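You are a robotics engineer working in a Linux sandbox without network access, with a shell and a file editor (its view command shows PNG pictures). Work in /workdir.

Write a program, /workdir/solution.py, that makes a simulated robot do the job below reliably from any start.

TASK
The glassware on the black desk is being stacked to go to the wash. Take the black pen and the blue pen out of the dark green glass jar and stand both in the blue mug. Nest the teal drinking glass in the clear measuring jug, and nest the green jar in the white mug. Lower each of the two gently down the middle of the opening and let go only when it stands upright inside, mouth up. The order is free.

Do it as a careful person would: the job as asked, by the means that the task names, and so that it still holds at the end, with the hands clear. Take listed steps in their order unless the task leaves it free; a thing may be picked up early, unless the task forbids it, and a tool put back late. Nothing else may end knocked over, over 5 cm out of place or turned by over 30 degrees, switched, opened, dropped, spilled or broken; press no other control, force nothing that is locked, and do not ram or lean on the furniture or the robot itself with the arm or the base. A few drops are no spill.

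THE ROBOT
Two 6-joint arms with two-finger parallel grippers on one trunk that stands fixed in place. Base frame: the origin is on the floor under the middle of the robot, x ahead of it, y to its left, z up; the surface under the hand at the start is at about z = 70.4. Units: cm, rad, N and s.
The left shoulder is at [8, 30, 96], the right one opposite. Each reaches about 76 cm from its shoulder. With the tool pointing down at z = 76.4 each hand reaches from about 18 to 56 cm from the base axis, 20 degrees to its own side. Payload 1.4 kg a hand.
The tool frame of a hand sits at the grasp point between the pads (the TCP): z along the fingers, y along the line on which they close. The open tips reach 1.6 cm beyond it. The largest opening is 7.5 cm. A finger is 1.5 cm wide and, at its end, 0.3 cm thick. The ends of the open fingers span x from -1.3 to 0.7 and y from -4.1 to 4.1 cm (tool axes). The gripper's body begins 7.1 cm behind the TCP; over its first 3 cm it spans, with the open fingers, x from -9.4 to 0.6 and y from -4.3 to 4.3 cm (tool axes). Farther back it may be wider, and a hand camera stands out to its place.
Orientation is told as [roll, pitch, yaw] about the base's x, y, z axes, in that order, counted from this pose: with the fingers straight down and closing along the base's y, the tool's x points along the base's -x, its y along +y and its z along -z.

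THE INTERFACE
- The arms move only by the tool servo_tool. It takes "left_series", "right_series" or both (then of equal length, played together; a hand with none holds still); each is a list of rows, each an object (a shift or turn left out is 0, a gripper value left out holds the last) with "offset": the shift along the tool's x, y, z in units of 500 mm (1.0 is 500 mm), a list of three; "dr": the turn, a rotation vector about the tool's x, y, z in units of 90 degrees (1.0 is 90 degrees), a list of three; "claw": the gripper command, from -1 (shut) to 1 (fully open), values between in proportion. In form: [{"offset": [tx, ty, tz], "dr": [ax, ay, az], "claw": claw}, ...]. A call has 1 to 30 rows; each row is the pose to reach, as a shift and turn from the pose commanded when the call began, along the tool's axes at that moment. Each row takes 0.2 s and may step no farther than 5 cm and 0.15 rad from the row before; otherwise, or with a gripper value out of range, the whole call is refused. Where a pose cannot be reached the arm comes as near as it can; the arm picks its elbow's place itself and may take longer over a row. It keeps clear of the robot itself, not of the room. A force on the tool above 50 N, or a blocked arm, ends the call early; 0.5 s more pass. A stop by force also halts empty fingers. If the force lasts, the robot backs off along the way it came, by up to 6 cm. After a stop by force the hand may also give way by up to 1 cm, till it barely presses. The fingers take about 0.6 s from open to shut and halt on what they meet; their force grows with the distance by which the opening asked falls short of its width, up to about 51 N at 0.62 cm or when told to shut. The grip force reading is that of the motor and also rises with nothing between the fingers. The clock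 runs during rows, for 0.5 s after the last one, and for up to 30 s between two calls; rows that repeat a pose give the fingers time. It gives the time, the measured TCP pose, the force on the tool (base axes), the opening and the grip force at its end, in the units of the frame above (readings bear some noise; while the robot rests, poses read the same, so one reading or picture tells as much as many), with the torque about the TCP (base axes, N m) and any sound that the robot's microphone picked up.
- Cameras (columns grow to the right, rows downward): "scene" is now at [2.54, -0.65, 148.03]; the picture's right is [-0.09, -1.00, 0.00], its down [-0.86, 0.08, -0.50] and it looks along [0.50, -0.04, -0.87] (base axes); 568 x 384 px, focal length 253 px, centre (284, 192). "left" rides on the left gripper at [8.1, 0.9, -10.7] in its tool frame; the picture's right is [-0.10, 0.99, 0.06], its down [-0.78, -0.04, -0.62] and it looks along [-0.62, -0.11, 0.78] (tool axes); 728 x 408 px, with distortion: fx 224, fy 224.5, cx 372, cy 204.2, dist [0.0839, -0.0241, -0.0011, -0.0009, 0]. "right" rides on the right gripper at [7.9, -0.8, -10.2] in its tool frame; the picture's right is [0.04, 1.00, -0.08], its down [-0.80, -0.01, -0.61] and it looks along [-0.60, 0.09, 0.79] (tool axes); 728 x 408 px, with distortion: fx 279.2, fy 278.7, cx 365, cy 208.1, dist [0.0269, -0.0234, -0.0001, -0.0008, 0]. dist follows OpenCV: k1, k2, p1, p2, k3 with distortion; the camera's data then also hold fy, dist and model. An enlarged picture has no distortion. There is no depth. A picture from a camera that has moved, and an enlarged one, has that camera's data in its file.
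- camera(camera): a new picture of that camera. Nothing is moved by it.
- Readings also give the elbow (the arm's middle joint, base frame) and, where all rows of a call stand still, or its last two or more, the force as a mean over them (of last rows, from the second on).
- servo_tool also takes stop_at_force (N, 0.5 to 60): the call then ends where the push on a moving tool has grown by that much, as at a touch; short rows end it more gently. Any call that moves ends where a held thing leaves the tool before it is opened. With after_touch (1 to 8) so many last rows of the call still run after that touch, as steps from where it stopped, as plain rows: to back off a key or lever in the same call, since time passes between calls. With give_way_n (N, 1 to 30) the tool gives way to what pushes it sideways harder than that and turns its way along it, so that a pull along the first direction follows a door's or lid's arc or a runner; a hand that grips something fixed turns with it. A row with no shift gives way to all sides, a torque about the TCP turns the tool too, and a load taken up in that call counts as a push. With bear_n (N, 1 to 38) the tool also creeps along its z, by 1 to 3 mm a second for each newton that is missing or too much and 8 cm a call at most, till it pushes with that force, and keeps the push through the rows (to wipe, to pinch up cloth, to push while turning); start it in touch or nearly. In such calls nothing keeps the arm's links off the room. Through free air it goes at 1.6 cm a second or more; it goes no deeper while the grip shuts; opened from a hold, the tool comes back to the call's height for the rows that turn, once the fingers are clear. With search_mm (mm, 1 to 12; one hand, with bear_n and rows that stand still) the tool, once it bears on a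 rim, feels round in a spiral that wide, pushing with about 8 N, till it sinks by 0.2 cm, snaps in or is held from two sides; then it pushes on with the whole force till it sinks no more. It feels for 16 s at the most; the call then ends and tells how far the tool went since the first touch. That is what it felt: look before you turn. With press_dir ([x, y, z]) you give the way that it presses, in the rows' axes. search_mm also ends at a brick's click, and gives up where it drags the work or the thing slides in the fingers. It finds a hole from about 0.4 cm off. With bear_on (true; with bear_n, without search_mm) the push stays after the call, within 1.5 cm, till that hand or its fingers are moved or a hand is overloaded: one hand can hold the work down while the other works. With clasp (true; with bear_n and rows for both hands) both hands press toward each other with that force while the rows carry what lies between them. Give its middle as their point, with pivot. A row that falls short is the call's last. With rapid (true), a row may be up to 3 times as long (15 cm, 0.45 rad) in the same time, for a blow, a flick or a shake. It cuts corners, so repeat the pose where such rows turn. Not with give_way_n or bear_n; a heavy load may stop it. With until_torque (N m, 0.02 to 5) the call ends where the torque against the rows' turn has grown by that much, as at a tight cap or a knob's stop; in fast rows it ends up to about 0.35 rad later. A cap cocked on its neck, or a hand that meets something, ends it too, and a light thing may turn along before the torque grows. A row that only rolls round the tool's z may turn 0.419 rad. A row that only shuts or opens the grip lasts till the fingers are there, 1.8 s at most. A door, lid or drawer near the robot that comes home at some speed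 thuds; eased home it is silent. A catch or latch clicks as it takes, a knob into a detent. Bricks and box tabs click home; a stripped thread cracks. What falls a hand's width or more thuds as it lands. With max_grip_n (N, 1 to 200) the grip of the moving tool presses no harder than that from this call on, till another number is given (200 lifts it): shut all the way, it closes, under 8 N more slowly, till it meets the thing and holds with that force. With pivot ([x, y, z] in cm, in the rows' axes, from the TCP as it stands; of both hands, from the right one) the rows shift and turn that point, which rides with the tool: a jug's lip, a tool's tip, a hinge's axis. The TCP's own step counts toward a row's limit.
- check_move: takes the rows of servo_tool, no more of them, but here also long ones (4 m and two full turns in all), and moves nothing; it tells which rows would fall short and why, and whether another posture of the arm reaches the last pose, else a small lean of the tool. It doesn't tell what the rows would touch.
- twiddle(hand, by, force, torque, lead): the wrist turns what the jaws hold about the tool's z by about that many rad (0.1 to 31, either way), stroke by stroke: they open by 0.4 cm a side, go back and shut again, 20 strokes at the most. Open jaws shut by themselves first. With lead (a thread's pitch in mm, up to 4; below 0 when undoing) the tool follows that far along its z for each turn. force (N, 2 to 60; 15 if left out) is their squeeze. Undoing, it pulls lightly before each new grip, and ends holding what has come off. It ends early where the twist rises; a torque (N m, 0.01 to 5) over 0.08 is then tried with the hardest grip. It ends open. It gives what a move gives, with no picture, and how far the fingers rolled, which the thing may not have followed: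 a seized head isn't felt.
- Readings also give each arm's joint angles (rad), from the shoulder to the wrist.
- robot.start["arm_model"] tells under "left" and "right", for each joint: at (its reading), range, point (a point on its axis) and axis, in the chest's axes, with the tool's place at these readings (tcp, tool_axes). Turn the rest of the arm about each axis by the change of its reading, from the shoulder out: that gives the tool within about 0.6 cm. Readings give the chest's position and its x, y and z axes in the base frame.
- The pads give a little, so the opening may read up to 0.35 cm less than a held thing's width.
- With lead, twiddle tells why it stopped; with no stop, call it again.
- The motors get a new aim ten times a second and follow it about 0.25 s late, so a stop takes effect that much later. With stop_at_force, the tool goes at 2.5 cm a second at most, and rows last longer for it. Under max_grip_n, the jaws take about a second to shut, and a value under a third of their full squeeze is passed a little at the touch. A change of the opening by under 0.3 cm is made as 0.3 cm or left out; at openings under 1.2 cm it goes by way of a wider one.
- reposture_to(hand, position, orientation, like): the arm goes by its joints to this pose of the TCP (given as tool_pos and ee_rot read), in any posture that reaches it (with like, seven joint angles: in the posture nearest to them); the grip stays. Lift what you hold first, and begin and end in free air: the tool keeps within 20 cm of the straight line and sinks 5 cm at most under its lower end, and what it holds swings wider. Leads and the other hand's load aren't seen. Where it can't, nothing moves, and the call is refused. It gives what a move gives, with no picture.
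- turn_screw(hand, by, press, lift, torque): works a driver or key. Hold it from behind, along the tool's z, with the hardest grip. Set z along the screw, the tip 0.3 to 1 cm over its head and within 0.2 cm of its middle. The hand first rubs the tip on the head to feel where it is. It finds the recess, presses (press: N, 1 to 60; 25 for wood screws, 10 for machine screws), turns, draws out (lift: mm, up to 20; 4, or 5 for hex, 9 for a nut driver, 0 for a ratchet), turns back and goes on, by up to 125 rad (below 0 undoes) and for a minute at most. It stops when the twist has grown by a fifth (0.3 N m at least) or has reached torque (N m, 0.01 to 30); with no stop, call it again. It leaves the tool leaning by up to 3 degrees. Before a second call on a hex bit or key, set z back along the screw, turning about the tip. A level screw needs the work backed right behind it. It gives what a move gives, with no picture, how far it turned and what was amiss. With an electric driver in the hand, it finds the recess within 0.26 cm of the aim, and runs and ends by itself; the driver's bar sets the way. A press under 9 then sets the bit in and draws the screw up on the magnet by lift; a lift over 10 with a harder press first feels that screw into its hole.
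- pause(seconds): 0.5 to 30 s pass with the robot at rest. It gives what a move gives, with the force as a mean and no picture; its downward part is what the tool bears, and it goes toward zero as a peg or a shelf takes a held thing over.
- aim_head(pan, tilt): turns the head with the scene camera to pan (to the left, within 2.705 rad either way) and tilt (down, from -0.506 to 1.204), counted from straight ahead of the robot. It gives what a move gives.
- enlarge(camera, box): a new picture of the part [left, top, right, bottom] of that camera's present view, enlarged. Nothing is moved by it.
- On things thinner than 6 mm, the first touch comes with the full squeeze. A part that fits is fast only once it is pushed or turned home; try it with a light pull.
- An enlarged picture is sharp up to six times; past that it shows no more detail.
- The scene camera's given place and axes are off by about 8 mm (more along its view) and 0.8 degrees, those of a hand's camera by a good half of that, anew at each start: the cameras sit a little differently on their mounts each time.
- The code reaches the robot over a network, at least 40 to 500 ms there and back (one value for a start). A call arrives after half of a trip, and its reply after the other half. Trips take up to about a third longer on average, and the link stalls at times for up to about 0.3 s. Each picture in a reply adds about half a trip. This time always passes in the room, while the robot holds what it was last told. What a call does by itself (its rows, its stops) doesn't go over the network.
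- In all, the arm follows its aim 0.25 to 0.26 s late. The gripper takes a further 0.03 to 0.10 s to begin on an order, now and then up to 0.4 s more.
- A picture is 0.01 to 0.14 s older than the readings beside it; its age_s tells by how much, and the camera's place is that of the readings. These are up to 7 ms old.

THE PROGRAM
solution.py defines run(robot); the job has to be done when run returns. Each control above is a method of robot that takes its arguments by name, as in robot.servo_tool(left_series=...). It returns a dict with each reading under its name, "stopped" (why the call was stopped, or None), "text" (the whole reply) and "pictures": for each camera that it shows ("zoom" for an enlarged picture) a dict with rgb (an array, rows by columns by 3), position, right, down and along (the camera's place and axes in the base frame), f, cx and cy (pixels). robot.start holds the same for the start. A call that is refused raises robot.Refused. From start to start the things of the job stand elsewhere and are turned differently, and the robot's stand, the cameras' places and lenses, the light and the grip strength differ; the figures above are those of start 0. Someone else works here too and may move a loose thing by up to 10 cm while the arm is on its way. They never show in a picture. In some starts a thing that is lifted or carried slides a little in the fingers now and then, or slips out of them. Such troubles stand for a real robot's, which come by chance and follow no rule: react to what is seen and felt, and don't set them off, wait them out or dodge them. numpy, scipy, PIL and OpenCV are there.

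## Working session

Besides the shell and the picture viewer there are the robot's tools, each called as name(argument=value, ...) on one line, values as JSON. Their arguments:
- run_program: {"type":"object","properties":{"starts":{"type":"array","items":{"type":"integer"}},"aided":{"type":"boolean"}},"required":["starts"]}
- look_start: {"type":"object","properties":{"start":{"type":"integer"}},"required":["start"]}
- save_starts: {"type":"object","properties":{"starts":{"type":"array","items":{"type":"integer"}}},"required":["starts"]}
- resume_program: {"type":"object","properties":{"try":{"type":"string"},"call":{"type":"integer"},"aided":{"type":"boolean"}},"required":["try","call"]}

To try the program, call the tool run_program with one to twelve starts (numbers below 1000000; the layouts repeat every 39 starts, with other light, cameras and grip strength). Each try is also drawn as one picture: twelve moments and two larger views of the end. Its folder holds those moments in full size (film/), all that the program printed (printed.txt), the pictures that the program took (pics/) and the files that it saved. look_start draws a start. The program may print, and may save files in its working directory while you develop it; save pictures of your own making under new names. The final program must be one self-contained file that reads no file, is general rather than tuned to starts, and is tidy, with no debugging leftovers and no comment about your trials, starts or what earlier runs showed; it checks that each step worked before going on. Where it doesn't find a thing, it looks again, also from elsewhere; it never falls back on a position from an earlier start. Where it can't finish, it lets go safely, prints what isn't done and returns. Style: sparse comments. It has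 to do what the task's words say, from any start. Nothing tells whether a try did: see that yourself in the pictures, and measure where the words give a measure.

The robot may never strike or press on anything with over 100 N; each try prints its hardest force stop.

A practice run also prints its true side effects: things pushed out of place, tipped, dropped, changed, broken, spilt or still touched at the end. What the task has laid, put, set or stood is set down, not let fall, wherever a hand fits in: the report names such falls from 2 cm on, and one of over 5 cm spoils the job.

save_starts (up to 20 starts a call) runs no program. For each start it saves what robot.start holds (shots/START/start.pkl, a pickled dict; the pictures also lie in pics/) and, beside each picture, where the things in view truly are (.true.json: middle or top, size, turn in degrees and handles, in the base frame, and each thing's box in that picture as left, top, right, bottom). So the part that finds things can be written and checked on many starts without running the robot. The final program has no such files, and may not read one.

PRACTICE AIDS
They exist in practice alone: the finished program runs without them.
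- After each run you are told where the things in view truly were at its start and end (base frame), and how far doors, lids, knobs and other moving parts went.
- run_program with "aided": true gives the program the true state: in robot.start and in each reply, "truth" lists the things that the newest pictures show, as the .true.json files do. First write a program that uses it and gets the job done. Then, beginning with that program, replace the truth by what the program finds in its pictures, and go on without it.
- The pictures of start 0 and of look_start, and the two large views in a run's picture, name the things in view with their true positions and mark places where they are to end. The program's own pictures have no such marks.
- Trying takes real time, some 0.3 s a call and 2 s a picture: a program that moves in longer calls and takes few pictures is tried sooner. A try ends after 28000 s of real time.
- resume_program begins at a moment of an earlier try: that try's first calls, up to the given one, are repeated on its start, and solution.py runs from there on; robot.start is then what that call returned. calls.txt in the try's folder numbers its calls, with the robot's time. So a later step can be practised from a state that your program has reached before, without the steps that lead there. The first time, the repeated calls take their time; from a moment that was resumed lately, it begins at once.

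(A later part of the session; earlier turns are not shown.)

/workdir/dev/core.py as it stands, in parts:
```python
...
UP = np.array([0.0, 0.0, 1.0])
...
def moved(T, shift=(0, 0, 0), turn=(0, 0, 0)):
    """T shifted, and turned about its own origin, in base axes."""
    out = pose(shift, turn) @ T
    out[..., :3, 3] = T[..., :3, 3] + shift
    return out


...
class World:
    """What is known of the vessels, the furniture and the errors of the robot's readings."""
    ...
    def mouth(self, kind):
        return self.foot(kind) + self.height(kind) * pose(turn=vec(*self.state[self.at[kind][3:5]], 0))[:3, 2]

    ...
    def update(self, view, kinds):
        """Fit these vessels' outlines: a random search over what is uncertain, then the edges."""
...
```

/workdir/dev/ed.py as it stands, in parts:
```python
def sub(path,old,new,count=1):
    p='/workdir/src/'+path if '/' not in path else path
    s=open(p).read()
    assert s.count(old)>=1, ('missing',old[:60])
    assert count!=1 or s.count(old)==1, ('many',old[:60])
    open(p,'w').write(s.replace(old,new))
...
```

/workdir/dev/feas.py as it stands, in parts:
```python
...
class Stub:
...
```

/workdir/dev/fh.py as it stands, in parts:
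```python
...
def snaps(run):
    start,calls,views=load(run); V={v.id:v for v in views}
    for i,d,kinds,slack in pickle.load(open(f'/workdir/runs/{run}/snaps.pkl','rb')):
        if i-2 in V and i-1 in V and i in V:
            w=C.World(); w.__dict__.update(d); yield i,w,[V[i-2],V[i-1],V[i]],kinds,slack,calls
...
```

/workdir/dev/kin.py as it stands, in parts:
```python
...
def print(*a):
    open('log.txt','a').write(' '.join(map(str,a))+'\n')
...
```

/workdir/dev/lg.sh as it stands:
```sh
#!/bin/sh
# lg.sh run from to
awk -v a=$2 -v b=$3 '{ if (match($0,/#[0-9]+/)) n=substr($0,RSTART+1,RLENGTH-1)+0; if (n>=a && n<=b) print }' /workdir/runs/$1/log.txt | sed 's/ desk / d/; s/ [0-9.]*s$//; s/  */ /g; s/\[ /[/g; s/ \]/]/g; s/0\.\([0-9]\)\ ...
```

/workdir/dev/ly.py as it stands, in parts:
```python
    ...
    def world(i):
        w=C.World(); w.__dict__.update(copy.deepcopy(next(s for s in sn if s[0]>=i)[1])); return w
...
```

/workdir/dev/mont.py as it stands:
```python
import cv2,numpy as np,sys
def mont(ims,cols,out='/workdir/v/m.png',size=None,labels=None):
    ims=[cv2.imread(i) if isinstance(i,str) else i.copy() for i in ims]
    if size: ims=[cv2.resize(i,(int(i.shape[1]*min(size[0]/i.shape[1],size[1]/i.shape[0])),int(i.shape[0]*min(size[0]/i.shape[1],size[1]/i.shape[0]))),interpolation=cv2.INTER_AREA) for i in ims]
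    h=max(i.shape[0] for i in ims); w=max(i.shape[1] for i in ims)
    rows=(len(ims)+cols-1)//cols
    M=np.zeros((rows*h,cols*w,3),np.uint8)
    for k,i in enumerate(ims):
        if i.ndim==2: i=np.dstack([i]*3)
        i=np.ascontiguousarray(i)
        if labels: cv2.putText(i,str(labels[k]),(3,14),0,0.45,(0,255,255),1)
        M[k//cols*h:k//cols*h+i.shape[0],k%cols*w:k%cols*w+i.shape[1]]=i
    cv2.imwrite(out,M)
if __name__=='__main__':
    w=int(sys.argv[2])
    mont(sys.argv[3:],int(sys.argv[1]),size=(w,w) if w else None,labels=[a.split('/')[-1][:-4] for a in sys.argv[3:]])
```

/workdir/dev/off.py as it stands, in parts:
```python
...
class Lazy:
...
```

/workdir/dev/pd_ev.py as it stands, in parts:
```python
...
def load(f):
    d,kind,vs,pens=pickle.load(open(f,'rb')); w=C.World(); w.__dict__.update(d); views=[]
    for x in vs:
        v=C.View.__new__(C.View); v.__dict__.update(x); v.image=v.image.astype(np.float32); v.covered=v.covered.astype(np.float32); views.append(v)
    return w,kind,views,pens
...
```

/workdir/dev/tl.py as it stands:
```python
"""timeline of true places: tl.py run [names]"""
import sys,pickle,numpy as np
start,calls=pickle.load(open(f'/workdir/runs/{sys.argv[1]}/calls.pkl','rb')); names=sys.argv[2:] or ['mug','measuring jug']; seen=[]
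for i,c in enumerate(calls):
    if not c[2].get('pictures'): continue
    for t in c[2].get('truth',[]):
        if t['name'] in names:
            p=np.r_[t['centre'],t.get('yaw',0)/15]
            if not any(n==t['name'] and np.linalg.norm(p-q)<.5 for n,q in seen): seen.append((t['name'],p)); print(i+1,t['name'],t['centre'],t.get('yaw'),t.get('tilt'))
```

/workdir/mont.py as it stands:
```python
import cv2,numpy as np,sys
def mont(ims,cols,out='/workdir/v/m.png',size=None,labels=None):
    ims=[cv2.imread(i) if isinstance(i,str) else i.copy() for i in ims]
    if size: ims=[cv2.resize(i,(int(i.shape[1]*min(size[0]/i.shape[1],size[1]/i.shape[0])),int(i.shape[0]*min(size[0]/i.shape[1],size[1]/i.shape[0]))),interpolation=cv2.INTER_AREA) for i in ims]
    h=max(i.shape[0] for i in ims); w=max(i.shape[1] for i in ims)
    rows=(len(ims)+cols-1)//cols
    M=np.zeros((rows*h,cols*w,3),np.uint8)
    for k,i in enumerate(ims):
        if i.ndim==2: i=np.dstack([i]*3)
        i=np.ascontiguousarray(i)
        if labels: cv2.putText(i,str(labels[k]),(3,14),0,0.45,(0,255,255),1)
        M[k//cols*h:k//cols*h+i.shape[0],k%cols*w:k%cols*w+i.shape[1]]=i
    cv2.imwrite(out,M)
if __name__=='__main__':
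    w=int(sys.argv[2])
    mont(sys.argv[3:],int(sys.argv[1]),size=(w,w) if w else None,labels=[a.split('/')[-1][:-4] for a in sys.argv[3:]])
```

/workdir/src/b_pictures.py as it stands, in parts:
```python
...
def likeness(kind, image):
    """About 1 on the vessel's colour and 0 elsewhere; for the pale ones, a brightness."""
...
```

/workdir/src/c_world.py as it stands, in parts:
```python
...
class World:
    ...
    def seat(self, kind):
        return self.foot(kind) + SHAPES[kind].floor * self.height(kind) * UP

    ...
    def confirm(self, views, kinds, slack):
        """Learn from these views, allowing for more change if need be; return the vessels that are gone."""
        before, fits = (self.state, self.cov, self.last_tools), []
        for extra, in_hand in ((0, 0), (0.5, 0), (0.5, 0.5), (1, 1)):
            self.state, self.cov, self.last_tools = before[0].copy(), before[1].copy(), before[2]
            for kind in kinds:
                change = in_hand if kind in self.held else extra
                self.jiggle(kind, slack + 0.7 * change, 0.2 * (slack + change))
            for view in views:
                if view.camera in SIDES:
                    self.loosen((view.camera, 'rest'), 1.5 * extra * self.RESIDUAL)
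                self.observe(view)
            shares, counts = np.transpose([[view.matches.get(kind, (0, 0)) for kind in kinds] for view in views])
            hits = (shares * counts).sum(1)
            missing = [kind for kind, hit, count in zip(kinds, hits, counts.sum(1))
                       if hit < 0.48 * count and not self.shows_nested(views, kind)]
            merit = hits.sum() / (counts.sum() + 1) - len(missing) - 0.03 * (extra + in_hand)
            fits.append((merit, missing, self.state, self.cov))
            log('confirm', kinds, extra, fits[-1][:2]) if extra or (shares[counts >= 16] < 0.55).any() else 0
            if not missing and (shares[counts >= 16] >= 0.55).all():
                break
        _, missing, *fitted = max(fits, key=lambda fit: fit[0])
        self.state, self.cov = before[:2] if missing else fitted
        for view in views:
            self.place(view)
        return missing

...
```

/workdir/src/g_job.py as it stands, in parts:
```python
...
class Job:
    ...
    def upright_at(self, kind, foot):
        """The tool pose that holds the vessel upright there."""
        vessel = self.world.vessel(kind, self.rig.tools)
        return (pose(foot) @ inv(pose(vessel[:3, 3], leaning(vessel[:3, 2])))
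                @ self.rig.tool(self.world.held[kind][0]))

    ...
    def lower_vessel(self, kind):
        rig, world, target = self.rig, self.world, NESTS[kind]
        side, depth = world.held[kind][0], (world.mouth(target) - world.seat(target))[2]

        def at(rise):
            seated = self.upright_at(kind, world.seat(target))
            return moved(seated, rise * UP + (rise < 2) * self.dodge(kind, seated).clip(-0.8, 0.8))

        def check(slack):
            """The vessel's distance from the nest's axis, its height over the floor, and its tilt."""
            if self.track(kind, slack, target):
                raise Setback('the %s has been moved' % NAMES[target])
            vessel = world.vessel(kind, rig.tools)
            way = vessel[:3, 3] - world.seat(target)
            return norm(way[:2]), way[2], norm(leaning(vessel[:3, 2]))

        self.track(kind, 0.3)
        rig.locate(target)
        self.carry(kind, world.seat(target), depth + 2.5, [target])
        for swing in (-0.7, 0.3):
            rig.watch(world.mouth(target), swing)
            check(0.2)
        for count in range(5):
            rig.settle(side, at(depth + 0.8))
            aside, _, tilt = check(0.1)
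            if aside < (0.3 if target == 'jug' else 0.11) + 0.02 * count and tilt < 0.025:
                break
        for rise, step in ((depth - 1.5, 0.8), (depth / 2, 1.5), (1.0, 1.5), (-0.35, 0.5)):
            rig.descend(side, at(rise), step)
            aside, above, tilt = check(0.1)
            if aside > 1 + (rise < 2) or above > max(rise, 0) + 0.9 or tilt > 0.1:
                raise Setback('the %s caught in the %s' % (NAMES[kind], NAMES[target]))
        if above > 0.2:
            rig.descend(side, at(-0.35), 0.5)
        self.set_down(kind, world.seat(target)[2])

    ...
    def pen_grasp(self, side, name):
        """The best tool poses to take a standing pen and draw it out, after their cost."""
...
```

```bash
cd /workdir/dev; sh lg.sh 030_start32 215 300 170 | grep -v -e nudge -e 'obs #' -e route | cut -c1-170 | tail -32; echo; sh lg.sh 030_start28 172 300 170 | grep -v -e nudge -e 'obs #' -e route | cut -c1-170 | head -50; python3 tl.py 030_start28 mug "pen jar" | tail -14
```

```text
 . #260 confirm ['jar', 'white'] 1 (np.float64(0.7611920529801324), [])
 . #260 held jar [-0.59 0.42 11.8] [0.44 2.61 -0.] [0.58 0.37 0.15 0.02 -0.01 13.32] 0.73
 settled #265 left [-0.11 0.02 -0.23] [0.3 0.4 0.1] F [4.5, -3.1, 1.0]
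 . #268 confirm ['jar', 'white'] 0 (np.float64(0.7253521126760564), [])
 . #268 confirm ['jar', 'white'] 0.5 (np.float64(-0.31781690140845076), ['jar'])
 . #268 confirm ['jar', 'white'] 0.5 (np.float64(0.7477777777777778), [])
 . #268 confirm ['jar', 'white'] 1 (np.float64(0.6761111111111111), [])
 . #268 held jar [0.75 -0.43 10.65] [-2.09 -2.9 0.] [1.17 0.1 0.35 -0.01 -0.06 13.32] 0.73
 settled #269 left [0.04 -0.06 0.05] [-0.1 -0.2 -0.] F [-3.9, 2.5, -3.7]
 . #272 held jar [-0.49 0.41 10.1] [0.76 -0.22 0.] [0.91 0.17 0.26 0. -0.06 13.32] 0.73
 settled #274 left [-0.02 0.06 -0.04] [0.2 -0.1 -0.] F [2.1, -1.3, -0.4]
 . #277 confirm ['jar', 'white'] 0 (np.float64(0.777027027027027), [])
 . #277 confirm ['jar', 'white'] 0.5 (np.float64(0.767312925170068), [])
 . #277 confirm ['jar', 'white'] 0.5 (np.float64(0.7537837837837837), [])
 . #277 confirm ['jar', 'white'] 1 (np.float64(0.7237837837837837), [])
 . #277 held jar [0.04 -0.14 10.15] [-0.31 -0.26 0.] [0.95 0.18 0.22 0. -0.07 13.32] 0.73
 . #278 descend [-0.01 -0. 0.04] [-0.57 0.18 -0.74] [-0.6, -0.6, 1.1]
 . #279 descend [0.02 0. -0.1] [-0.54 0.19 -0.8] [-1.8, -0.1, 0.2]
 . #280 descend [-0.18 -0.09 -0.06] [-0.73 0.11 -0.82] [-3.8, 4.2, -1.3]
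 . #283 confirm ['jar', 'white'] 0 (np.float64(0.7981651376146789), [])
 . #283 confirm ['jar', 'white'] 0.5 (np.float64(0.7831651376146789), [])
 . #283 confirm ['jar', 'white'] 0.5 (np.float64(0.8048623853211009), [])
 . #283 confirm ['jar', 'white'] 1 (np.float64(0.7304761904761905), [])
 . #283 held jar [0.62 -0.57 8.1] [-2.47 -2.66 0.] [1.7 -0.28 0.51 -0.04 -0.11 13.32] 0.73
 . #284 descend [0.13 0.02 0.03] [-0.52 0.17 -0.71] [-0.9, 0.8, 0.5]
 . #285 descend [0.16 0.02 0.32] [-0.36 0.19 -0.26] [-0.2, -0.4, 0.9]
 . #286 descend [0.21 -0.16 0.22] [-0.19 0.04 -0.08] [0.6, 0.4, 0.3]
 . #289 held jar [0.78 -0.65 4.97] [-0.5 -1.24 0.] [1.71 -0.39 0.6 -0.04 -0.11 13.31] 0.73
>> #289 the green jar caught in the white mug
 . #289 saved job
 grip #290 left 0 -> 0.73 54.0
 . #295 held jar [-0.17 0.03 14.54] [2.92 3.72 -0.] [0.68 0.25 0.25 0.01 -0.03 13.32] 0.73

 pen #175 black pen 0.71 [60.71 18.41 71.61 60.72 18.53 86.26] lean 0 [(9.0, 12), (7.9, 13), (10.2, 12), (10.5, 12), (8.1, 12)]
 . #181 plan black pen left 342.8 [1.05 1.2 1.1 0.15 1.7 0.]
 . #181 plan black pen right 636.9 [0.45 1.5 1.9 0.15 1.1 0.]
>> #181 the black pen is out of reach
 . #181 saved job
 pen #192 black pen 0.70 [60.7 18.49 71.66 60.61 18.56 86.29] lean 0 [(9.0, 12), (7.9, 13), (10.1, 12), (10.0, 12), (8.0, 12)]
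 . #198 plan jar left 26.2 0.6 -1 2.4 0.0
 . #198 plan jar right 589.4 1.3 1 2.4 0.0
 settled #199 left [0.03 0.16 -0.38] [0.2 0.3 -0.3] F [-8.2, 2.3, -0.5]
 settled #205 left [0.09 0.07 0.05] [-0. -0.2 0.1] F [3.5, -0.9, -1.9]
 . #206 descend [0.03 0.07 0.43] [0.13 -0.11 1.07] [-2.6, 1.5, 1.8]
 . #207 descend [-0. -0.04 -0.11] [0.14 -0.14 0.96] [0.2, 0.2, 2.2]
 . #208 descend [0.13 0.01 -0.04] [0.29 -0.15 1.01] [4.5, -2.0, 1.3]
 settled #213 left [0.11 0.01 0.3] [-0. -0.3 0.1] F [1.9, -0.8, 0.1]
 grip #214 left 0 -> 0.62 9.7
 grip #215 left 1.22 -> 1.23 0.0
 grip #216 left 0 -> 0.59 53.3
 . #218 weight 0.7924226684600554 -0.08772750726723189
 . #221 held jar [31.1 3.69 2.48] [1.79 1.15 -0.] [-0.09 0.27 -0.11 0.03 0.02 11.69] 0.59
 . #229 held jar [0.04 1.27 10.58] [1.54 0.7 -0.] [-0.21 0.41 -0. 0.05 0.03 11.69] 0.59
 . #232 held jar [0.07 1.2 10.56] [0.38 0.56 -0.] [-0.14 0.4 -0.02 0.04 0.01 11.69] 0.59
 settled #235 left [-0.01 0.04 -0.15] [0.3 0.2 -0.] F [-2.4, -0.7, -4.3]
 . #238 held jar [-0.11 -0.33 9.14] [-1.32 -0.13 0.] [-0.05 0.28 -0.02 0.03 -0.01 11.68] 0.59
 settled #241 left [-0.09 0.04 -0.06] [0. 0. 0.1] F [1.7, -0.3, -0.4]
 . #244 held jar [0.19 0.11 9.06] [0.32 -0.41 0.] [-0.13 0.37 -0.03 0.04 -0.01 11.68] 0.59
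 settled #245 left [0.01 0.09 -0.11] [0.1 0.4 -0.1] F [3.5, -1.4, 0.3]
 . #248 held jar [0.13 -0. 9.14] [0.18 -0.61 0.] [-0.16 0.43 -0.03 0.05 -0. 11.68] 0.59
 . #249 descend [0.04 0.05 0.11] [-0.26 0.29 0.01] [0.3, 1.1, 1.3]
 . #250 descend [-0.08 0.01 -0.06] [-0.33 0.3 -0.06] [-1.3, -0.5, 1.1]
 . #251 descend [-0.02 -0.08 -0.1] [-0.35 0.17 -0.1] [0.4, 0.4, -0.2]
 . #252 descend [-0.07 0.02 -0.02] [-0.38 0.23 -0.07] [0.1, -0.1, 0.2]
 . #255 held jar [-0.45 0.17 6.73] [0.67 0.96 -0.] [-0.48 0.24 -0.02 0.04 0.01 11.68] 0.59
 . #256 descend [-0.07 0.03 -0.12] [-0.43 0.26 -0.17] [-0.5, -1.0, 0.5]
 . #257 descend [-0.12 0.12 -0.05] [-0.53 0.33 -0.14] [-0.8, -0.7, 1.3]
 . #260 held jar [-0.43 0.32 4.01] [0.48 0.7 -0.] [-0.64 0.1 -0.01 0.03 0.01 11.68] 0.59
 . #261 descend [-0.02 0.03 -0.2] [-0.54 0.36 -0.31] [1.4, -2.7, -0.4]
 . #262 descend [-0.1 0.04 -0.04] [-0.62 0.38 -0.25] [-0.1, -0.3, 1.6]
 . #263 descend [-0.1 0.1 -0.13] [-0.67 0.46 -0.32] [0.2, 0.4, 1.2]
 . #266 held jar [-0.45 0.3 0.85] [-0.09 -0.14 0.] [-0.66 0.08 -0. 0.03 0.01 11.68] 0.59
 . #267 descend [-0.06 0.02 -0.13] [-0.81 0.52 -0.48] [-0.3, 0.5, -0.5]
 . #268 descend [-0.13 0.07 -0.09] [-1. 0.63 -0.58] [-3.1, 1.3, -0.3]
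 . #269 descend [0.04 -0.02 0.15] [-0.97 0.61 -0.41] [-3.7, 2.0, 2.4]
 . #272 confirm ['jar', 'white'] 0 (np.float64(-0.6483516483516483), ['white'])
 . #272 confirm ['jar', 'white'] 0.5 (np.float64(0.8516666666666667), [])
 . #272 held jar [-0.5 0.31 -0.24] [-0.15 -0.43 0.] [-0.67 0.08 -0. 0.03 0.01 11.68] 0.59
 grip #273 left 1.59 -> 1.57 0.0
 grip #277 left 7.5 -> 7.5 0.1
 . #280 confirm ['jar'] 0 (np.float64(0.4925373134328358), [])
 . #280 confirm ['jar'] 0.5 (np.float64(0.521231884057971), [])
 . #280 confirm ['jar'] 0.5 (np.float64(0.4772463768115942), [])
6 mug [45.6, 11.8, 75.1] -168.0 0
6 pen jar [61.5, 15.9, 76.3] -16.0 0
6 mug [31.4, 14.4, 75.1] 56.0 0
219 pen jar [61.4, 16.2, 79.8] -10.0 1
227 pen jar [30.6, 14.1, 87.8] -74.0 1
236 pen jar [30.4, 12.7, 86.4] -75.0 2
253 pen jar [30.4, 12.8, 84.1] -75.0 1
258 pen jar [30.6, 12.9, 81.4] -74.0 1
264 pen jar [30.9, 12.7, 78.2] -74.0 2
264 mug [31.8, 14.0, 75.1] 58.0 0
270 pen jar [31.5, 12.4, 77.2] -74.0 2
270 mug [32.3, 13.8, 75.1] 61.0 1
```

```bash
cd /workdir/dev; export OMP_NUM_THREADS=1; grep -e "plan b" -e " stand " ../runs/030_start28/log.txt | cut -c1-150; cat > t6.py <<'E'
import sys,pickle,numpy as np,core as C,feas as F,copy
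np.set_printoptions(precision=2,suppress=True)
sn=pickle.load(open('/workdir/runs/030_start28/snaps.pkl','rb'))
d=[s for s in sn if s[0]<=181][-1][1]
w=C.World(); w.__dict__.update(copy.deepcopy(d)); j=C.Job.__new__(C.Job); j.world=w; j.rig=F.Stub(w)
print(w.pens,w.homes,w.synth[:3,3],w.mouth('jar'))
def go(t): F.OUT.clear(); j.pen_grasp('left','black pen'); print(t,F.OUT[-1])
go('all'); s=w.synth; w.synth=None; go('no synth'); w.synth=s
w.homes['blue pen']=None; go('no pen'); 
E
python3 t6.py; python3 mont.py 3 600 ../runs/030_start32/v/{266,267,268,281,282,283}.jpg
```

```text
 . #131 plan blue pen left 57.1 [0.9  1.2  1.5  0.15 1.29 8.67]
 . #131 plan black pen left 280.6 [1.05 1.2  1.1  0.15 1.7  2.58]
 . #131 plan blue pen right 625.8 [0.3  1.5  1.9  0.15 1.1  1.82]
 . #131 plan black pen right 641.9 [ 0.45  1.5   1.1   0.15  1.91 10.77]
 . #152 stand 5.4 -0.24 5.11 0.17
 . #181 plan black pen left 342.8 [1.05 1.2  1.1  0.15 1.7  0.  ]
 . #181 plan black pen right 636.9 [0.45 1.5  1.9  0.15 1.1  0.  ]
 . #299 plan black pen left 9.2 [-0.    0.4   1.1   0.    0.64  0.  ]
 . #299 plan black pen right 34.2 [-0.3   1.    1.1   0.    0.54  0.  ]
 . #323 stand 5.7 -0.0 2.75 0.17
{'black pen': array([[60.82, 18.43, 71.51],
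       [60.84, 18.4 , 86.17]]), 'blue pen': array([[49.06, 11.79, 71.6 ],
       [49.71,  8.77, 85.93]])} {'blue pen': 'blue', 'black pen': 'jar'} [39.25 28.6  70.89] [61.7  16.33 82.44]
all ('plan', 'black pen', 'left', np.float64(341.0), array([1.05, 1.2 , 1.1 , 0.15, 1.62, 0.  ]))
no synth ('plan', 'black pen', 'left', np.float64(0.5), array([-0.15,  0.7 ,  1.9 ,  0.  ,  0.79,  0.  ]))
no pen ('plan', 'black pen', 'left', np.float64(277.5), array([1.05, 1.2 , 1.9 , 0.15, 0.83, 0.  ]))
```

View /workdir/v/m.png

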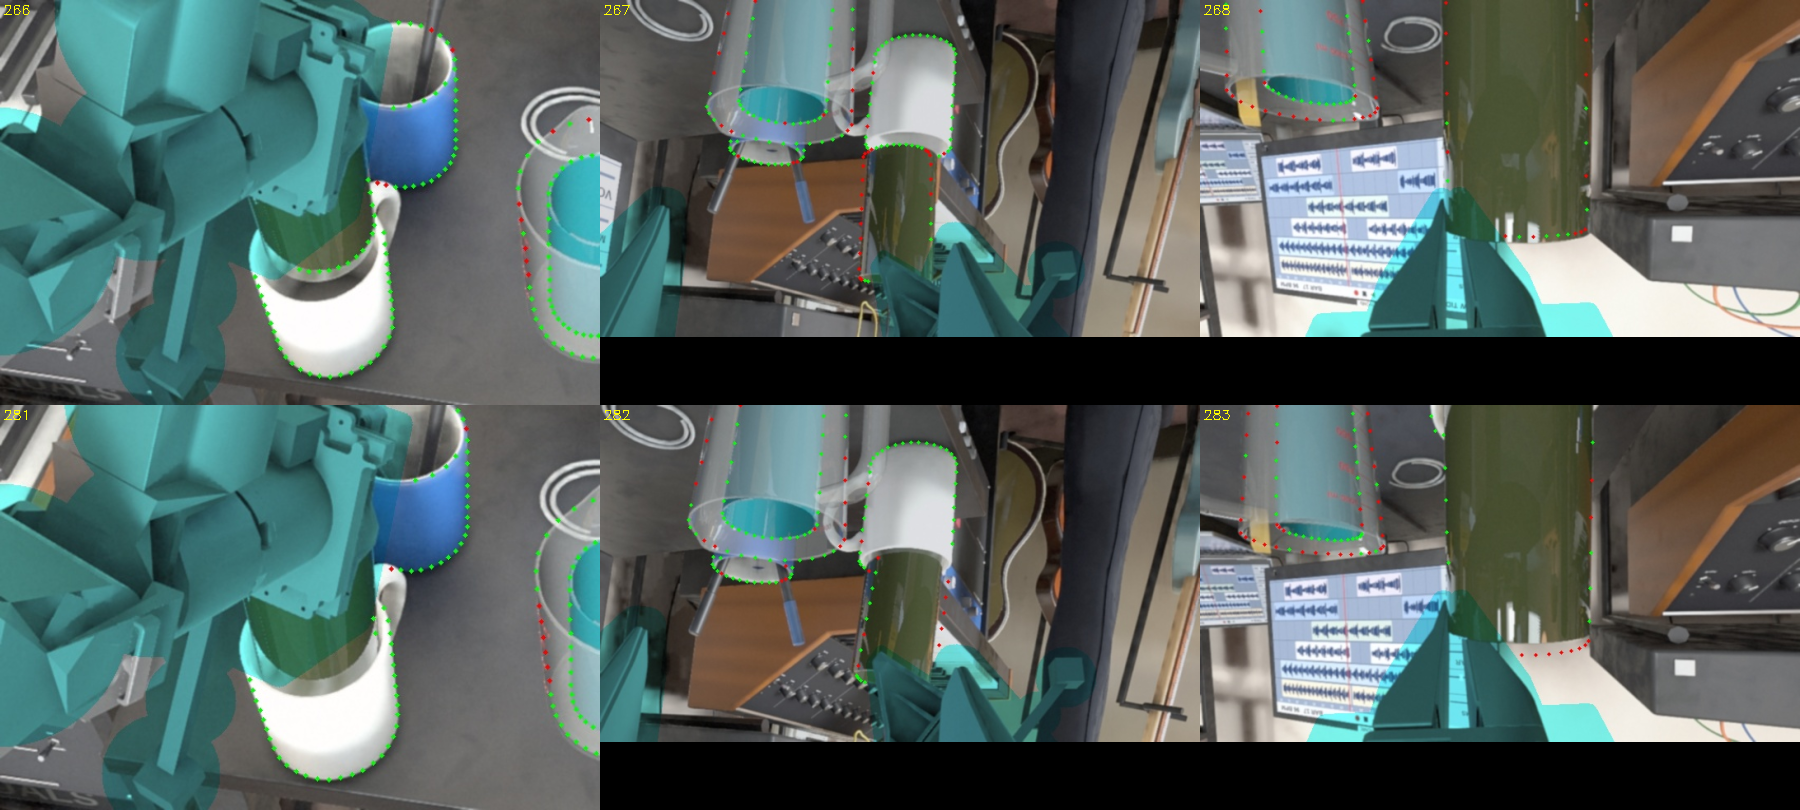

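```bash
cd /workdir/dev; export OMP_NUM_THREADS=1; cat > t7.py <<'E'
import sys,pickle,numpy as np,core as C,cv2
from off import Lazy
start,calls=pickle.load(open('/workdir/runs/030_start32/calls.pkl','rb')); L=Lazy(calls)
ims=[]
for i,box in((267,(290,130,450,350)),(268,(270,0,490,340))):
    v=L[i]; x0,y0,x1,y1=box; im=v.image[y0:y1,x0:x1]; s=600/im.shape[0]
    a=np.clip(255*(im[...,::-1]/255)**.6,0,255); b=np.dstack([255*C.likeness('jar',im)]*3)
    ims+= [cv2.resize(x.astype(np.uint8),(int(im.shape[1]*s),600)) for x in(a,b)]
    print(im[im.shape[0]//2,::8].round().astype(int).tolist())
cv2.imwrite('/workdir/v/m.png',np.hstack(ims))
E
python3 t7.py; sed -n 189,254p ../src/c_world.py
```

```text
[[78, 45, 26], [79, 45, 27], [79, 46, 28], [80, 48, 28], [39, 32, 30], [23, 25, 15], [21, 25, 11], [24, 27, 14], [26, 30, 15], [45, 48, 35], [45, 49, 35], [39, 45, 24], [42, 49, 26], [44, 52, 28], [58, 60, 38], [108, 77, 57], [57, 55, 54], [69, 64, 64], [66, 63, 62], [63, 59, 56]]
[[145, 165, 197], [145, 167, 201], [137, 156, 189], [155, 162, 171], [72, 68, 46], [37, 43, 22], [64, 61, 29], [42, 48, 24], [43, 50, 26], [45, 52, 28], [44, 51, 27], [44, 51, 26], [45, 51, 27], [45, 52, 27], [45, 52, 28], [45, 52, 27], [45, 52, 28], [46, 54, 29], [51, 55, 30], [76, 65, 36], [75, 63, 34], [39, 45, 22], [47, 52, 31], [55, 58, 41], [33, 38, 20], [46, 45, 34], [150, 142, 132], [84, 78, 73]]
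    def trace(self, view, kind):
        """The part of a vessel's outline that the view should show."""
        frame = view.frames[kind]
        local, normals, seen, part = outline(kind, apply(inv(frame), [view.eye])[0])
        points = apply(frame, local)
        pixels = view.project(points)
        seen = seen & view.shows(pixels)
        if kind in self.held and kind in self.homes.values():  # its pens hide the far rim
            seen &= part != 0
        for front in view.frames:
            nested = front == 'jug' and norm((frame - view.frames[front])[:2, 3]) < 4
            if front != kind and not nested:
                seen &= ~behind(front, view.frames[front], view.eye, points)
        normals = unit((normals @ frame[:3, :3].T @ view.pose[:3, :3])[:, :2])
        scale = view.focal / norm(points.mean(0) - view.eye)
        return Trace(kind, local[seen], part[seen], pixels[seen], normals[seen], scale)

    def linearise(self, view, kinds, root):
        """Traces, each with how its pixels move along the columns of root."""
        self.place(view)
        traces = [t for t in (self.trace(view, kind) for kind in kinds) if len(t.part) >= 8]
        states = self.state + 0.01 * root.T
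        cameras = self.camera(view, states)
        return [(t, 100 * (view.project(apply(self.frame(t.kind, view.tools, states), t.points),
                                        cameras) - t.pixels)) for t in traces]

    def update(self, view, kinds):
        """Fit these vessels' outlines: a random search over what is uncertain, then the edges."""
        values, vectors = np.linalg.eigh(self.cov)
        root = (vectors * np.sqrt(abs(values)))[:, values > 1e-12]
        prior, step = self.state, np.zeros(root.shape[1])
        for spread in (1.3, 0.6, 0.25, 0.1):
            fits = self.linearise(view, kinds, root)
            blurs = [spread * np.sqrt((slopes**2).sum(0).mean()) for _, slopes in fits]
            if max(blurs, default=0) < 2:
                break
            tries = spread * self.rng.normal(size=(3000, len(step)))
            tries[0] = 0
            shown = np.concatenate([slopes.reshape(len(step), -1) for _, slopes in fits], 1)
            ways, sizes, _ = np.linalg.svd(shown, full_matrices=False)
            ways = ways[:, :6][:, spread * sizes[:6] > 6]
            tries = tries @ ways @ ways.T
            merit = -0.5 * ((step + tries)**2).sum(1)
            for (t, slopes), blur in zip(fits, blurs):
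                pixels = t.pixels + np.tensordot(tries, slopes, 1)
                outward = np.clip(0.35 * blur, 2.5, 1.5 * t.scale) * t.normals
                merit += (view.contrast(t.kind, t.part, pixels, outward) * view.shows(pixels)).sum(1) * (
                    0.5 if t.kind == 'jug' else 1)
            step = step + tries[merit.argmax()]
            self.state = prior + root @ step
        for reach in (7, 5, 3, 3):
            info, pull = np.eye(len(step)), -step
            view.matches = {}
            for t, slopes in self.linearise(view, kinds, root):
                distance, noise, clear = view.edges(t, reach)
                weight = clear / (1 + (3 * distance / reach / noise)**2)**2 / (1.3 * noise)**2
                # Blur and glare swell an outline by an unknown part of a pixel.
                weight = np.diag(weight) - np.outer(weight, weight) / (weight.sum() + 0.4**-2)
                rows = (slopes * t.normals).sum(-1)
                info, pull = info + rows @ weight @ rows.T, pull + rows @ weight @ (distance - 0.25)
                view.matches[t.kind] = (np.mean((clear > 0) & (abs(distance) < 1.3 * noise)), len(t.part))
            step = step + np.linalg.solve(info, pull)
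            self.state = prior + root @ step
        self.cov = root @ inv(info) @ root.T
        self.place(view)
```

View /workdir/v/m.png

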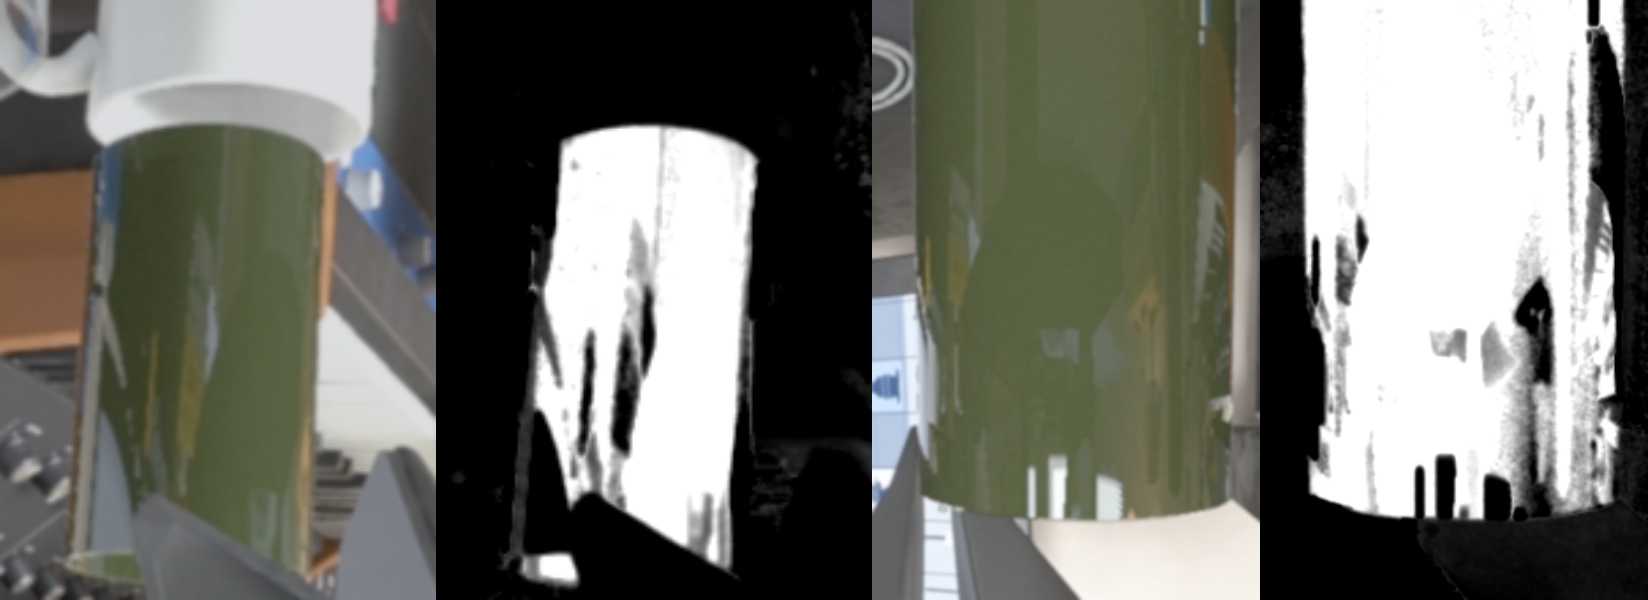

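```bash
cd /workdir/dev; python3 - <<'E'
import re,glob,numpy as np
for f in sorted(glob.glob('/workdir/runs/02[7-9]*/log.txt')+glob.glob('/workdir/runs/03*/log.txt')):
    g={}; last=None
    for l in open(f):
        m=re.match(r" \. #(\d+) confirm (\[.*?\]) \S+ \(np.float64\((.*?)\)",l)
        if m: g.setdefault(m[1],[]).append(round(float(m[3]),2))
        m=re.match(r" \. #(\d+) held (jar|glass) \[.*?\] \[.*?\] \[(.*?)\] (\S+)",l)
        if m:
            s=np.array(m[3].split(),float)
            if m[1] in g and len(g[m[1]])>2 and np.argmax(g[m[1]])>1: print(f[14:-8],m[1],m[2],g[m[1]],(s-last[1])[:5].round(2) if last and last[0]==m[2] else 'first',m[4],last and last[2])
            last=m[2],s,m[4]
E
```

```text
029_start32 213 jar [0.71, 0.7, 0.72, 0.69] first 0.88 0.42
030_start24 78 glass [0.77, 0.78, 0.79, 0.75] [-0.01 -0.03 -0.02 -0.01  0.  ] 0.5 0.5
030_start28 107 glass [0.73, 0.68, 0.74, 0.7] [-0.05  0.   -0.03  0.    0.  ] 0.45 0.45
030_start32 268 jar [0.73, -0.32, 0.75, 0.68] [ 0.59 -0.27  0.2  -0.03 -0.05] 0.73 0.73
030_start37 288 jar [0.74, 0.76, 0.81] [ 0.07 -0.89  0.09 -0.05  0.01] 0.81 0.81
```

```bash
cd /workdir/dev; grep "held jar" ../runs/030_start37/log.txt | sed 's/  */ /g' | cut -c1-140; python3 tl.py 030_start37 mug "pen jar" | tail -8; sed -n '/def nudge/,/def look/p' ../src/e_rig.py
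```

```text
 . #270 held jar [44.74 -0.04 2.99] [-1.19 0.89 0. ] [-0.29 -0.14 -0.21 -0.02 0.02 12.18] 0.81
 . #279 held jar [ 1.08 0.64 11.02] [ 0.38 -3.25 0. ] [ 0.18 0.36 -0.18 0.02 -0.01 12.18] 0.81
 . #283 held jar [ 1.17 0.67 11.03] [ 0.59 -3.66 0. ] [ 0.24 0.48 -0.17 0.03 -0.01 12.18] 0.81
 . #288 held jar [-0.61 -0.47 9.45] [-1.3 2.39 0. ] [ 0.31 -0.41 -0.08 -0.02 -0. 12.19] 0.81
 . #292 held jar [0.12 0.03 9.35] [-0.36 -0.19 0. ] [ 0.31 -0.33 -0.09 -0.01 -0.01 12.19] 0.81
 . #298 held jar [-0.03 -0.15 6.98] [-0.72 0.24 0. ] [ 0.43 -0.44 -0.1 -0.02 -0.01 12.19] 0.81
 . #303 held jar [-0. -0.27 4.21] [-0.48 0.48 0. ] [ 0.46 -0.49 -0.09 -0.02 -0.02 12.19] 0.78
 . #309 held jar [-0.12 -0.3 0.92] [-0.09 0.23 0. ] [ 0.49 -0.53 -0.12 -0.03 -0.02 12.19] 0.78
 . #315 held jar [-0.13 -0.21 -0.25] [ 0.16 -0.05 0. ] [ 0.46 -0.52 -0.13 -0.03 -0.02 12.19] 0.78
268 pen jar [73.6, 12.2, 87.0] 170.0 0
277 pen jar [29.3, 13.2, 95.1] 110.0 1
286 pen jar [28.6, 12.5, 93.5] 110.0 3
290 pen jar [28.9, 12.9, 93.4] 110.0 0
296 pen jar [28.9, 12.7, 91.0] 110.0 0
301 pen jar [28.9, 12.8, 88.3] 110.0 1
307 pen jar [28.8, 13.0, 84.9] 110.0 1
313 pen jar [28.9, 13.0, 83.8] 110.0 1
    def nudge(self, side, goal, pace=0.6):
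        """Step to a nearby true pose, leading each joint by the lag that its friction causes."""
        before, (shift, turn) = self.tools[side], difference(self.tool(side), goal)
        wanted = joint_steps(side, before, moved(before, shift, turn))
        sag, usual = self.sag(side, before), JOINT_PLAY * norm(before[:3, 3] - shoulder(side))
        lag = joint_steps(side, before, self.command[side]) - sag
        low, high = self.play.get(side, (-usual, usual))
        low, high = np.minimum(low, lag), np.maximum(high, lag)
        lead = (np.where(wanted > 0, high, low) - lag) * np.interp(abs(wanted), (0, 0.003, 0.02), (0, 0.75, 1))
        start = turned(side, self.command[side], lead)
        count = int(max(norm(shift), 15 * abs(wanted).max()) / pace) + 1
        self.send(side, np.concatenate([
            between(self.command[side], start, [0.45, 0.8]),
            between(start, moved(start, shift, turn), np.arange(1, count + 1) / count)]))
        went = joint_steps(side, before, self.tools[side])
        lag = (joint_steps(side, self.tools[side], self.command[side]) - sag).clip(-0.03, 0.03)
        self.play[side] = (np.where(went < -0.001, (lag + low) / 2, low - 0.003 * (wanted < -0.002)),
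                           np.where(went > 0.001, (lag + high) / 2, high + 0.003 * (wanted > 0.002)))
        log('nudge', ' | '.join('%3.0f %3.0f %3.0f' % tuple(1000 * v) for v in np.c_[wanted, went, lag]), difference(goal, self.tool(side))[0])

    def settle(self, side, goal, within=0.1):
        for _ in range(5):
            shift, turn = difference(self.tool(side), goal)
            if norm(shift * (1, 1, 0.4)) < within and norm(turn) < 0.08 * within:
                break
            self.nudge(side, goal)

    def travel(self, side, goal, spare=()):
        way = self.planner(side).route(self.tool(side), goal, spare)
        self.follow(side, way, 3.0 if self.loads[side] is None else 2.0)

    def grip(self, side, opening, **options):
        """Move the fingers; they close by degrees, so that what they meet can give way."""
        ramp = np.arange(opening, self.asked[side], 0.5)[::-1]
        self.asked[side] = min(opening, FULL_OPENING)
        self.send(side, np.array([self.command[side]] * (len(ramp) + 4)), ramp, **options)

    def clasp(self, side, force):
        """Shut the fingers, and once more if the thing gave way and left the grip slack."""
        self.grip(side, 0, max_grip_n=force)
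        for _ in range(3):
            if self.reading[side + '_grip_force'] < min(0.7 * force, 40) and self.opening(side) > EMPTY:
                self.grip(side, self.opening(side) + 0.6)
                self.asked[side] = 0
                self.grip(side, 0)

    def release(self, side, opening):
        self.loads[side] = None
        self.grip(side, opening)

    def descend(self, side, goal, step=1.5):
        """Go down in short steps; return how far above goal something stopped the tool."""
        start = self.tool(side)
        count = int(norm(difference(start, goal)[0]) / step) + 1
        for stage in between(start, goal, np.arange(1, count + 1) / count):
            unpressed = self.command[side]
            for _ in range(2):
                self.nudge(side, stage, pace=0.4)
                log('descend', difference(stage, self.tool(side))[0], difference(self.command[side], self.tools[side])[0], self.reading[side + '_wrist_force'])
                if self.tool(side)[2, 3] - stage[2, 3] < 0.45:
                    break
            else:
                gap = self.tool(side)[2, 3] - goal[2, 3]
                self.send(side, between(self.command[side], unpressed, [0.25, 0.5, 0.75]))
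                self.play.pop(side)
                return gap
        return 0.0

    def rise(self, side, height):
        tool = self.tool(side)
        for part in (0.25, 1):
            self.nudge(side, moved(tool, part * height * UP))

    def heft(self, side, height):
        """Lift a vessel, and judge its weight by how far the arm hangs below its command."""
        goal, self.weight = moved(self.tool(side), height * UP), 1.3
        self.nudge(side, moved(goal, -0.75 * height * UP))
        for _ in range(3):
            before = self.tools[side]
            self.nudge(side, goal)
            tool, rises = self.tools[side], jacobian(side, self.tools[side])[:, 2]
            friction = JOINT_PLAY * norm(tool[:3, 3] - shoulder(side)) * np.sign(joint_steps(side, before, tool))
            droop = (joint_steps(side, tool, self.command[side]) - friction) @ rises
            self.weight = np.clip(droop / (JOINT_SAG @ rises**2), 0.7, 3.5)
            self.play.pop(side)
            log('weight', self.weight, goal[2, 3] - self.tool(side)[2, 3])
            if goal[2, 3] - self.tool(side)[2, 3] < 1:
                break

    def back_off(self, side):
        lifts = np.arange(0, 17, 2.0)
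        lift = lifts[(self.planner(side).cost(moved(self.tool(side), lifts[:, None] * UP)) + lifts).argmin()]
        if lift:
            self.rise(side, lift)

    def peer(self, side, target, place, turn=0.0, shyness=30):
        """Bring a hand near place, with its camera on target and its arm out of the head's view."""
        offset = place - shoulder(side)
        swings, outs, ups, turns, dips = grid(np.arange(-1.5, 1.51, 0.1), (-4, 0, 4), (0, 5),
                                              np.arange(-0.5, 0.51, 0.1), (-0.2, 0, 0.2))
        places = (shoulder(side) + np.maximum(norm(offset[:2]) + outs, 21)[:, None] * level(swings)
                  + (offset[2] + ups)[:, None] * UP)
        ways = target - places
        aims = np.arctan2(norm(ways[:, :2], axis=1) + 13, 4 - ways[:, 2]) - 0.4
        tools = tool_pose(places, bearing(ways) + turns, aims + dips)
        centres, radii = body_balls(side, tools, FULL_OPENING)
        clear = (segment_gap(centres, np.array([self.head.eye, target])) - radii).min(-1)
        planner = self.planner(side, FULL_OPENING)
        cost = (norm(places - place, axis=1) + 40 * (turns - turn)**2 + 80 * dips**2 + 3 * planner.cost(tools)
                + shyness * ((1 - clear / 6).clip(0, 1)
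                             + planner.blocked((tools @ self.brackets[side])[:, :3, 3], target)))
        shift, turn = difference(self.tool(side), tools[cost.argmin()])
        if norm(shift) > 3 or norm(turn) > 0.25:
            self.travel(side, tools[cost.argmin()])
        if self.asked[side] < FULL_OPENING:
            self.grip(side, FULL_OPENING)

    def watch(self, target, swing=0.1):
        """Draw the empty hands back to where their cameras see target."""
        for side in sorted(SIDES, key=lambda s: -norm(self.tool(s)[:2, 3] - shoulder(s)[:2])):
            if self.loads[side] is None:
                self.peer(side, target, perch(side, swing))
                if self.lag(side) > 1.0:
                    log('resync at perch', self.lag(side))
                    self.command[side] = self.tools[side]

    def aim(self, pan, tilt):
        self.reading = self.robot.aim_head(pan=float(pan), tilt=float(min(tilt, 1.2)))
        self.head = View('scene', self.robot.camera(camera='scene')['pictures']['scene'], self.reading)
        self.world.place(self.head)
        return self.head

    def look(self, camera, around=None, margin=0.0):
```

```bash
cd /workdir/dev; python3 - <<'E'
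from ed import *
sub('c_world.py','len(missing) - 0.03 * (extra + in_hand)','len(missing) - 0.03 * extra - 0.09 * in_hand')
sub('g_job.py','''        side, depth = world.held[kind][0], (world.mouth(target) - world.seat(target))[2]

        def at(rise):
            seated = self.upright_at(kind, world.seat(target))
''','''        side, depth = world.held[kind][0], (world.mouth(target) - world.seat(target))[2]
        snug, entry = target == 'white', None

        def at(rise):
            seated = self.upright_at(kind, world.seat(target))
            if snug and entry is not None:  # inside a snug nest, a correction would push the nest along
                seated = moved(entry, (seated - entry)[2, 3] * UP)
''')
sub('g_job.py',"(0.3 if target == 'jug' else 0.11)","(0.11 if snug else 0.3)")
sub('g_job.py','''        for rise, step in ((depth - 1.5''','''        entry = at(2.0) if snug else None
        for rise, step in ((depth - 1.5''')
sub('g_job.py',"        entry = at(2.0) if snug else None\n","        entry = self.upright_at(kind, world.seat(target))\n")
E
cd ..; cat build.sh; sh build.sh final; wc solution.py; python3 -c "import ast;ast.parse(open('solution.py').read())"; grep -n "log(" solution.py | grep -v "np.log"; awk 'length>119{print FILENAME": "FNR": "length}' solution.py; python3 -m pyflakes solution.py 2>&1 | head; python3 - <<'E'
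import ast,re
s=open('/workdir/solution.py').read(); t=ast.parse(s)
for n in ast.walk(t):
    if isinstance(n,(ast.FunctionDef,ast.ClassDef)) and len(re.findall(r'\b'+n.name+r'\b',s))<2: print('unused def',n.name)
    if isinstance(n,ast.FunctionDef):
        st={x.id for x in ast.walk(n) if isinstance(x,ast.Name) and isinstance(x.ctx,ast.Store)}|{a.arg for a in n.args.args}
        ld={x.id for x in ast.walk(n) if isinstance(x,ast.Name) and isinstance(x.ctx,ast.Load)}
        if st-ld-{'_','self'}: print(n.name,st-ld-{'_','self'})
for n in t.body:
    if isinstance(n,ast.Assign):
        for x in ast.walk(n.targets[0]):
            if isinstance(x,ast.Name) and len(re.findall(r'\b'+x.id+r'\b',s))<2: print('unused',x.id)
E
sed -n 1,110p solution.py
```

```text
#!/bin/sh
cd /workdir; cat src/*.py > dev/core.py; python3 -c "import ast;ast.parse(open('dev/core.py').read())"
if [ "$1" = final ]; then grep -v '^ *log(' dev/core.py > solution.py; else printf "import sys; sys.path.insert(0,'/workdir/dev')\nfrom hook import run\n" > solution.py; fi
  2080  12995 109517 solution.py
solution.py: 1012: 121
python3.13: No module named pyflakes
unused def run
"""Stack the glassware: pens into the blue mug, jar into the white mug, glass into the jug.

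The outlines of the five vessels are fitted in every picture. One Kalman filter turns these fits
into the vessels' places and the errors of cameras and arms. Units: cm, rad, N. Poses are 4 x 4.
"""
from collections import namedtuple

import cv2
import numpy as np
from numpy.linalg import inv, norm
from scipy.spatial.transform import Rotation

SIDES = {'left': 1, 'right': -1}
UP = np.array([0.0, 0.0, 1.0])
TOOL_DOWN = np.diag([-1.0, 1.0, -1.0, 1.0])
FULL_OPENING, EMPTY = 7.5, 0.08
UPPER_ARM, FOREARM, WRIST_LINK = 26.4, 25.23, 7.4
JOINT_GAINS = {'left': np.radians([-0.32, 0.29, -0.05, -0.19, -0.36, -0.23]),  # true less read, per rad
               'right': np.radians([-0.3, 0.2, -0.05, -0.23, -0.2, -0.37])}
JOINT_PLAY = np.array([0.4, 2.6, 1.4, 1.2, 0.7, 0.7]) / 1e4  # from friction, per cm of reach
JOINT_SAG = np.array([0, 2.2, 2.2, 5, 5, 5]) / 1e4  # under a vessel, per cm of lever

# Proportions, as fractions of the vessel's own height; then its usual height.
Shape = namedtuple('Shape', 'mouth lip foot heel wall floor height')
SHAPES = {
    'glass': Shape(0.279, 0.008, 0.239, 0.022, 0.025, 0.075, 13.1),
    'blue': Shape(0.419, 0.014, 0.395, 0.044, 0.046, 0.105, 9.5),
    'white': Shape(0.421, 0.013, 0.402, 0.046, 0.046, 0.105, 9.5),
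    'jar': Shape(0.271, 0.015, 0.264, 0.019, 0.020, 0.075, 12.0),
    'jug': Shape(0.407, 0.004, 0.321, 0.030, 0.020, 0.030, 14.6),
}
MUG_HANDLE = np.array([(0.55, 0.84), (0.66, 0.79), (0.74, 0.68), (0.76, 0.55), (0.7, 0.39), (0.6, 0.25)])
JUG_HANDLE = np.array([(0.49, 0.91), (0.57, 0.9), (0.64, 0.85), (0.67, 0.7), (0.67, 0.5), (0.67, 0.3)])
HANDLES = {'blue': MUG_HANDLE, 'white': MUG_HANDLE, 'jug': JUG_HANDLE}  # radii and heights
HANDLE_WAYS = np.arange(48) * np.pi / 24
NAMES = {'glass': 'teal glass', 'blue': 'blue mug', 'jar': 'green jar', 'white': 'white mug',
         'jug': 'measuring jug', 'blue pen': 'blue pen', 'black pen': 'black pen'}
NESTS = {'glass': 'jug', 'jar': 'white'}
PENS = ('blue pen', 'black pen')
PEN_LENGTH, PEN_RADIUS = 1.25, 0.04  # in jar heights
SYNTH_DESK = 77.6  # the synthesizer's measures hold for this desk height and scale with it


class Setback(Exception):
    """A step did not work as planned."""


class Impasse(Setback):
    """A step cannot work as everything stands now."""


# ---------------------------------------------------------------------------------- geometry

def vec(*parts):
    return np.stack(np.broadcast_arrays(*parts), -1).astype(float)


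def unit(v):
    return v / (norm(v, axis=-1, keepdims=True) + 1e-12)


def grid(*axes):
    return [a.ravel() for a in np.meshgrid(*axes, indexing='ij')]


def pose(shift=(0, 0, 0), turn=(0, 0, 0)):
    shift, turn = np.broadcast_arrays(np.asarray(shift, float), np.asarray(turn, float))
    out = np.tile(np.eye(4), shift.shape[:-1] + (1, 1))
    out[..., :3, 3] = shift
    out[..., :3, :3] = Rotation.from_rotvec(turn.reshape(-1, 3).copy()).as_matrix().reshape(
        turn.shape + (3,))
    return out


def turn_of(T):
    return Rotation.from_matrix(T[..., :3, :3].reshape(-1, 3, 3)).as_rotvec().reshape(
        T.shape[:-2] + (3,))


def moved(T, shift=(0, 0, 0), turn=(0, 0, 0)):
    """T shifted, and turned about its own origin, in base axes."""
    out = pose(shift, turn) @ T
    out[..., :3, 3] = T[..., :3, 3] + shift
    return out


def difference(start, end):
    return end[..., :3, 3] - start[..., :3, 3], turn_of(end @ inv(start))


def between(start, end, parts):
    shift, turn = difference(start, end)
    parts = np.asarray(parts)[:, None]
    return moved(start[..., None, :, :], shift[..., None, :] * parts, turn[..., None, :] * parts)


def apply(T, points):
    return np.asarray(points) @ np.swapaxes(T[..., :3, :3], -1, -2) + T[..., None, :3, 3]


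def leaning(axis):
    """The smallest turn that takes the vertical to this axis."""
    return unit(np.cross(UP, axis)) * np.arccos(np.clip(axis[..., 2:], -1, 1))


def tool_pose(place, heading, pitch):
    return pose(place, vec(0, 0, heading)) @ pose(turn=vec(0, -np.asarray(pitch), 0)) @ TOOL_DOWN


def bearing(v):
```

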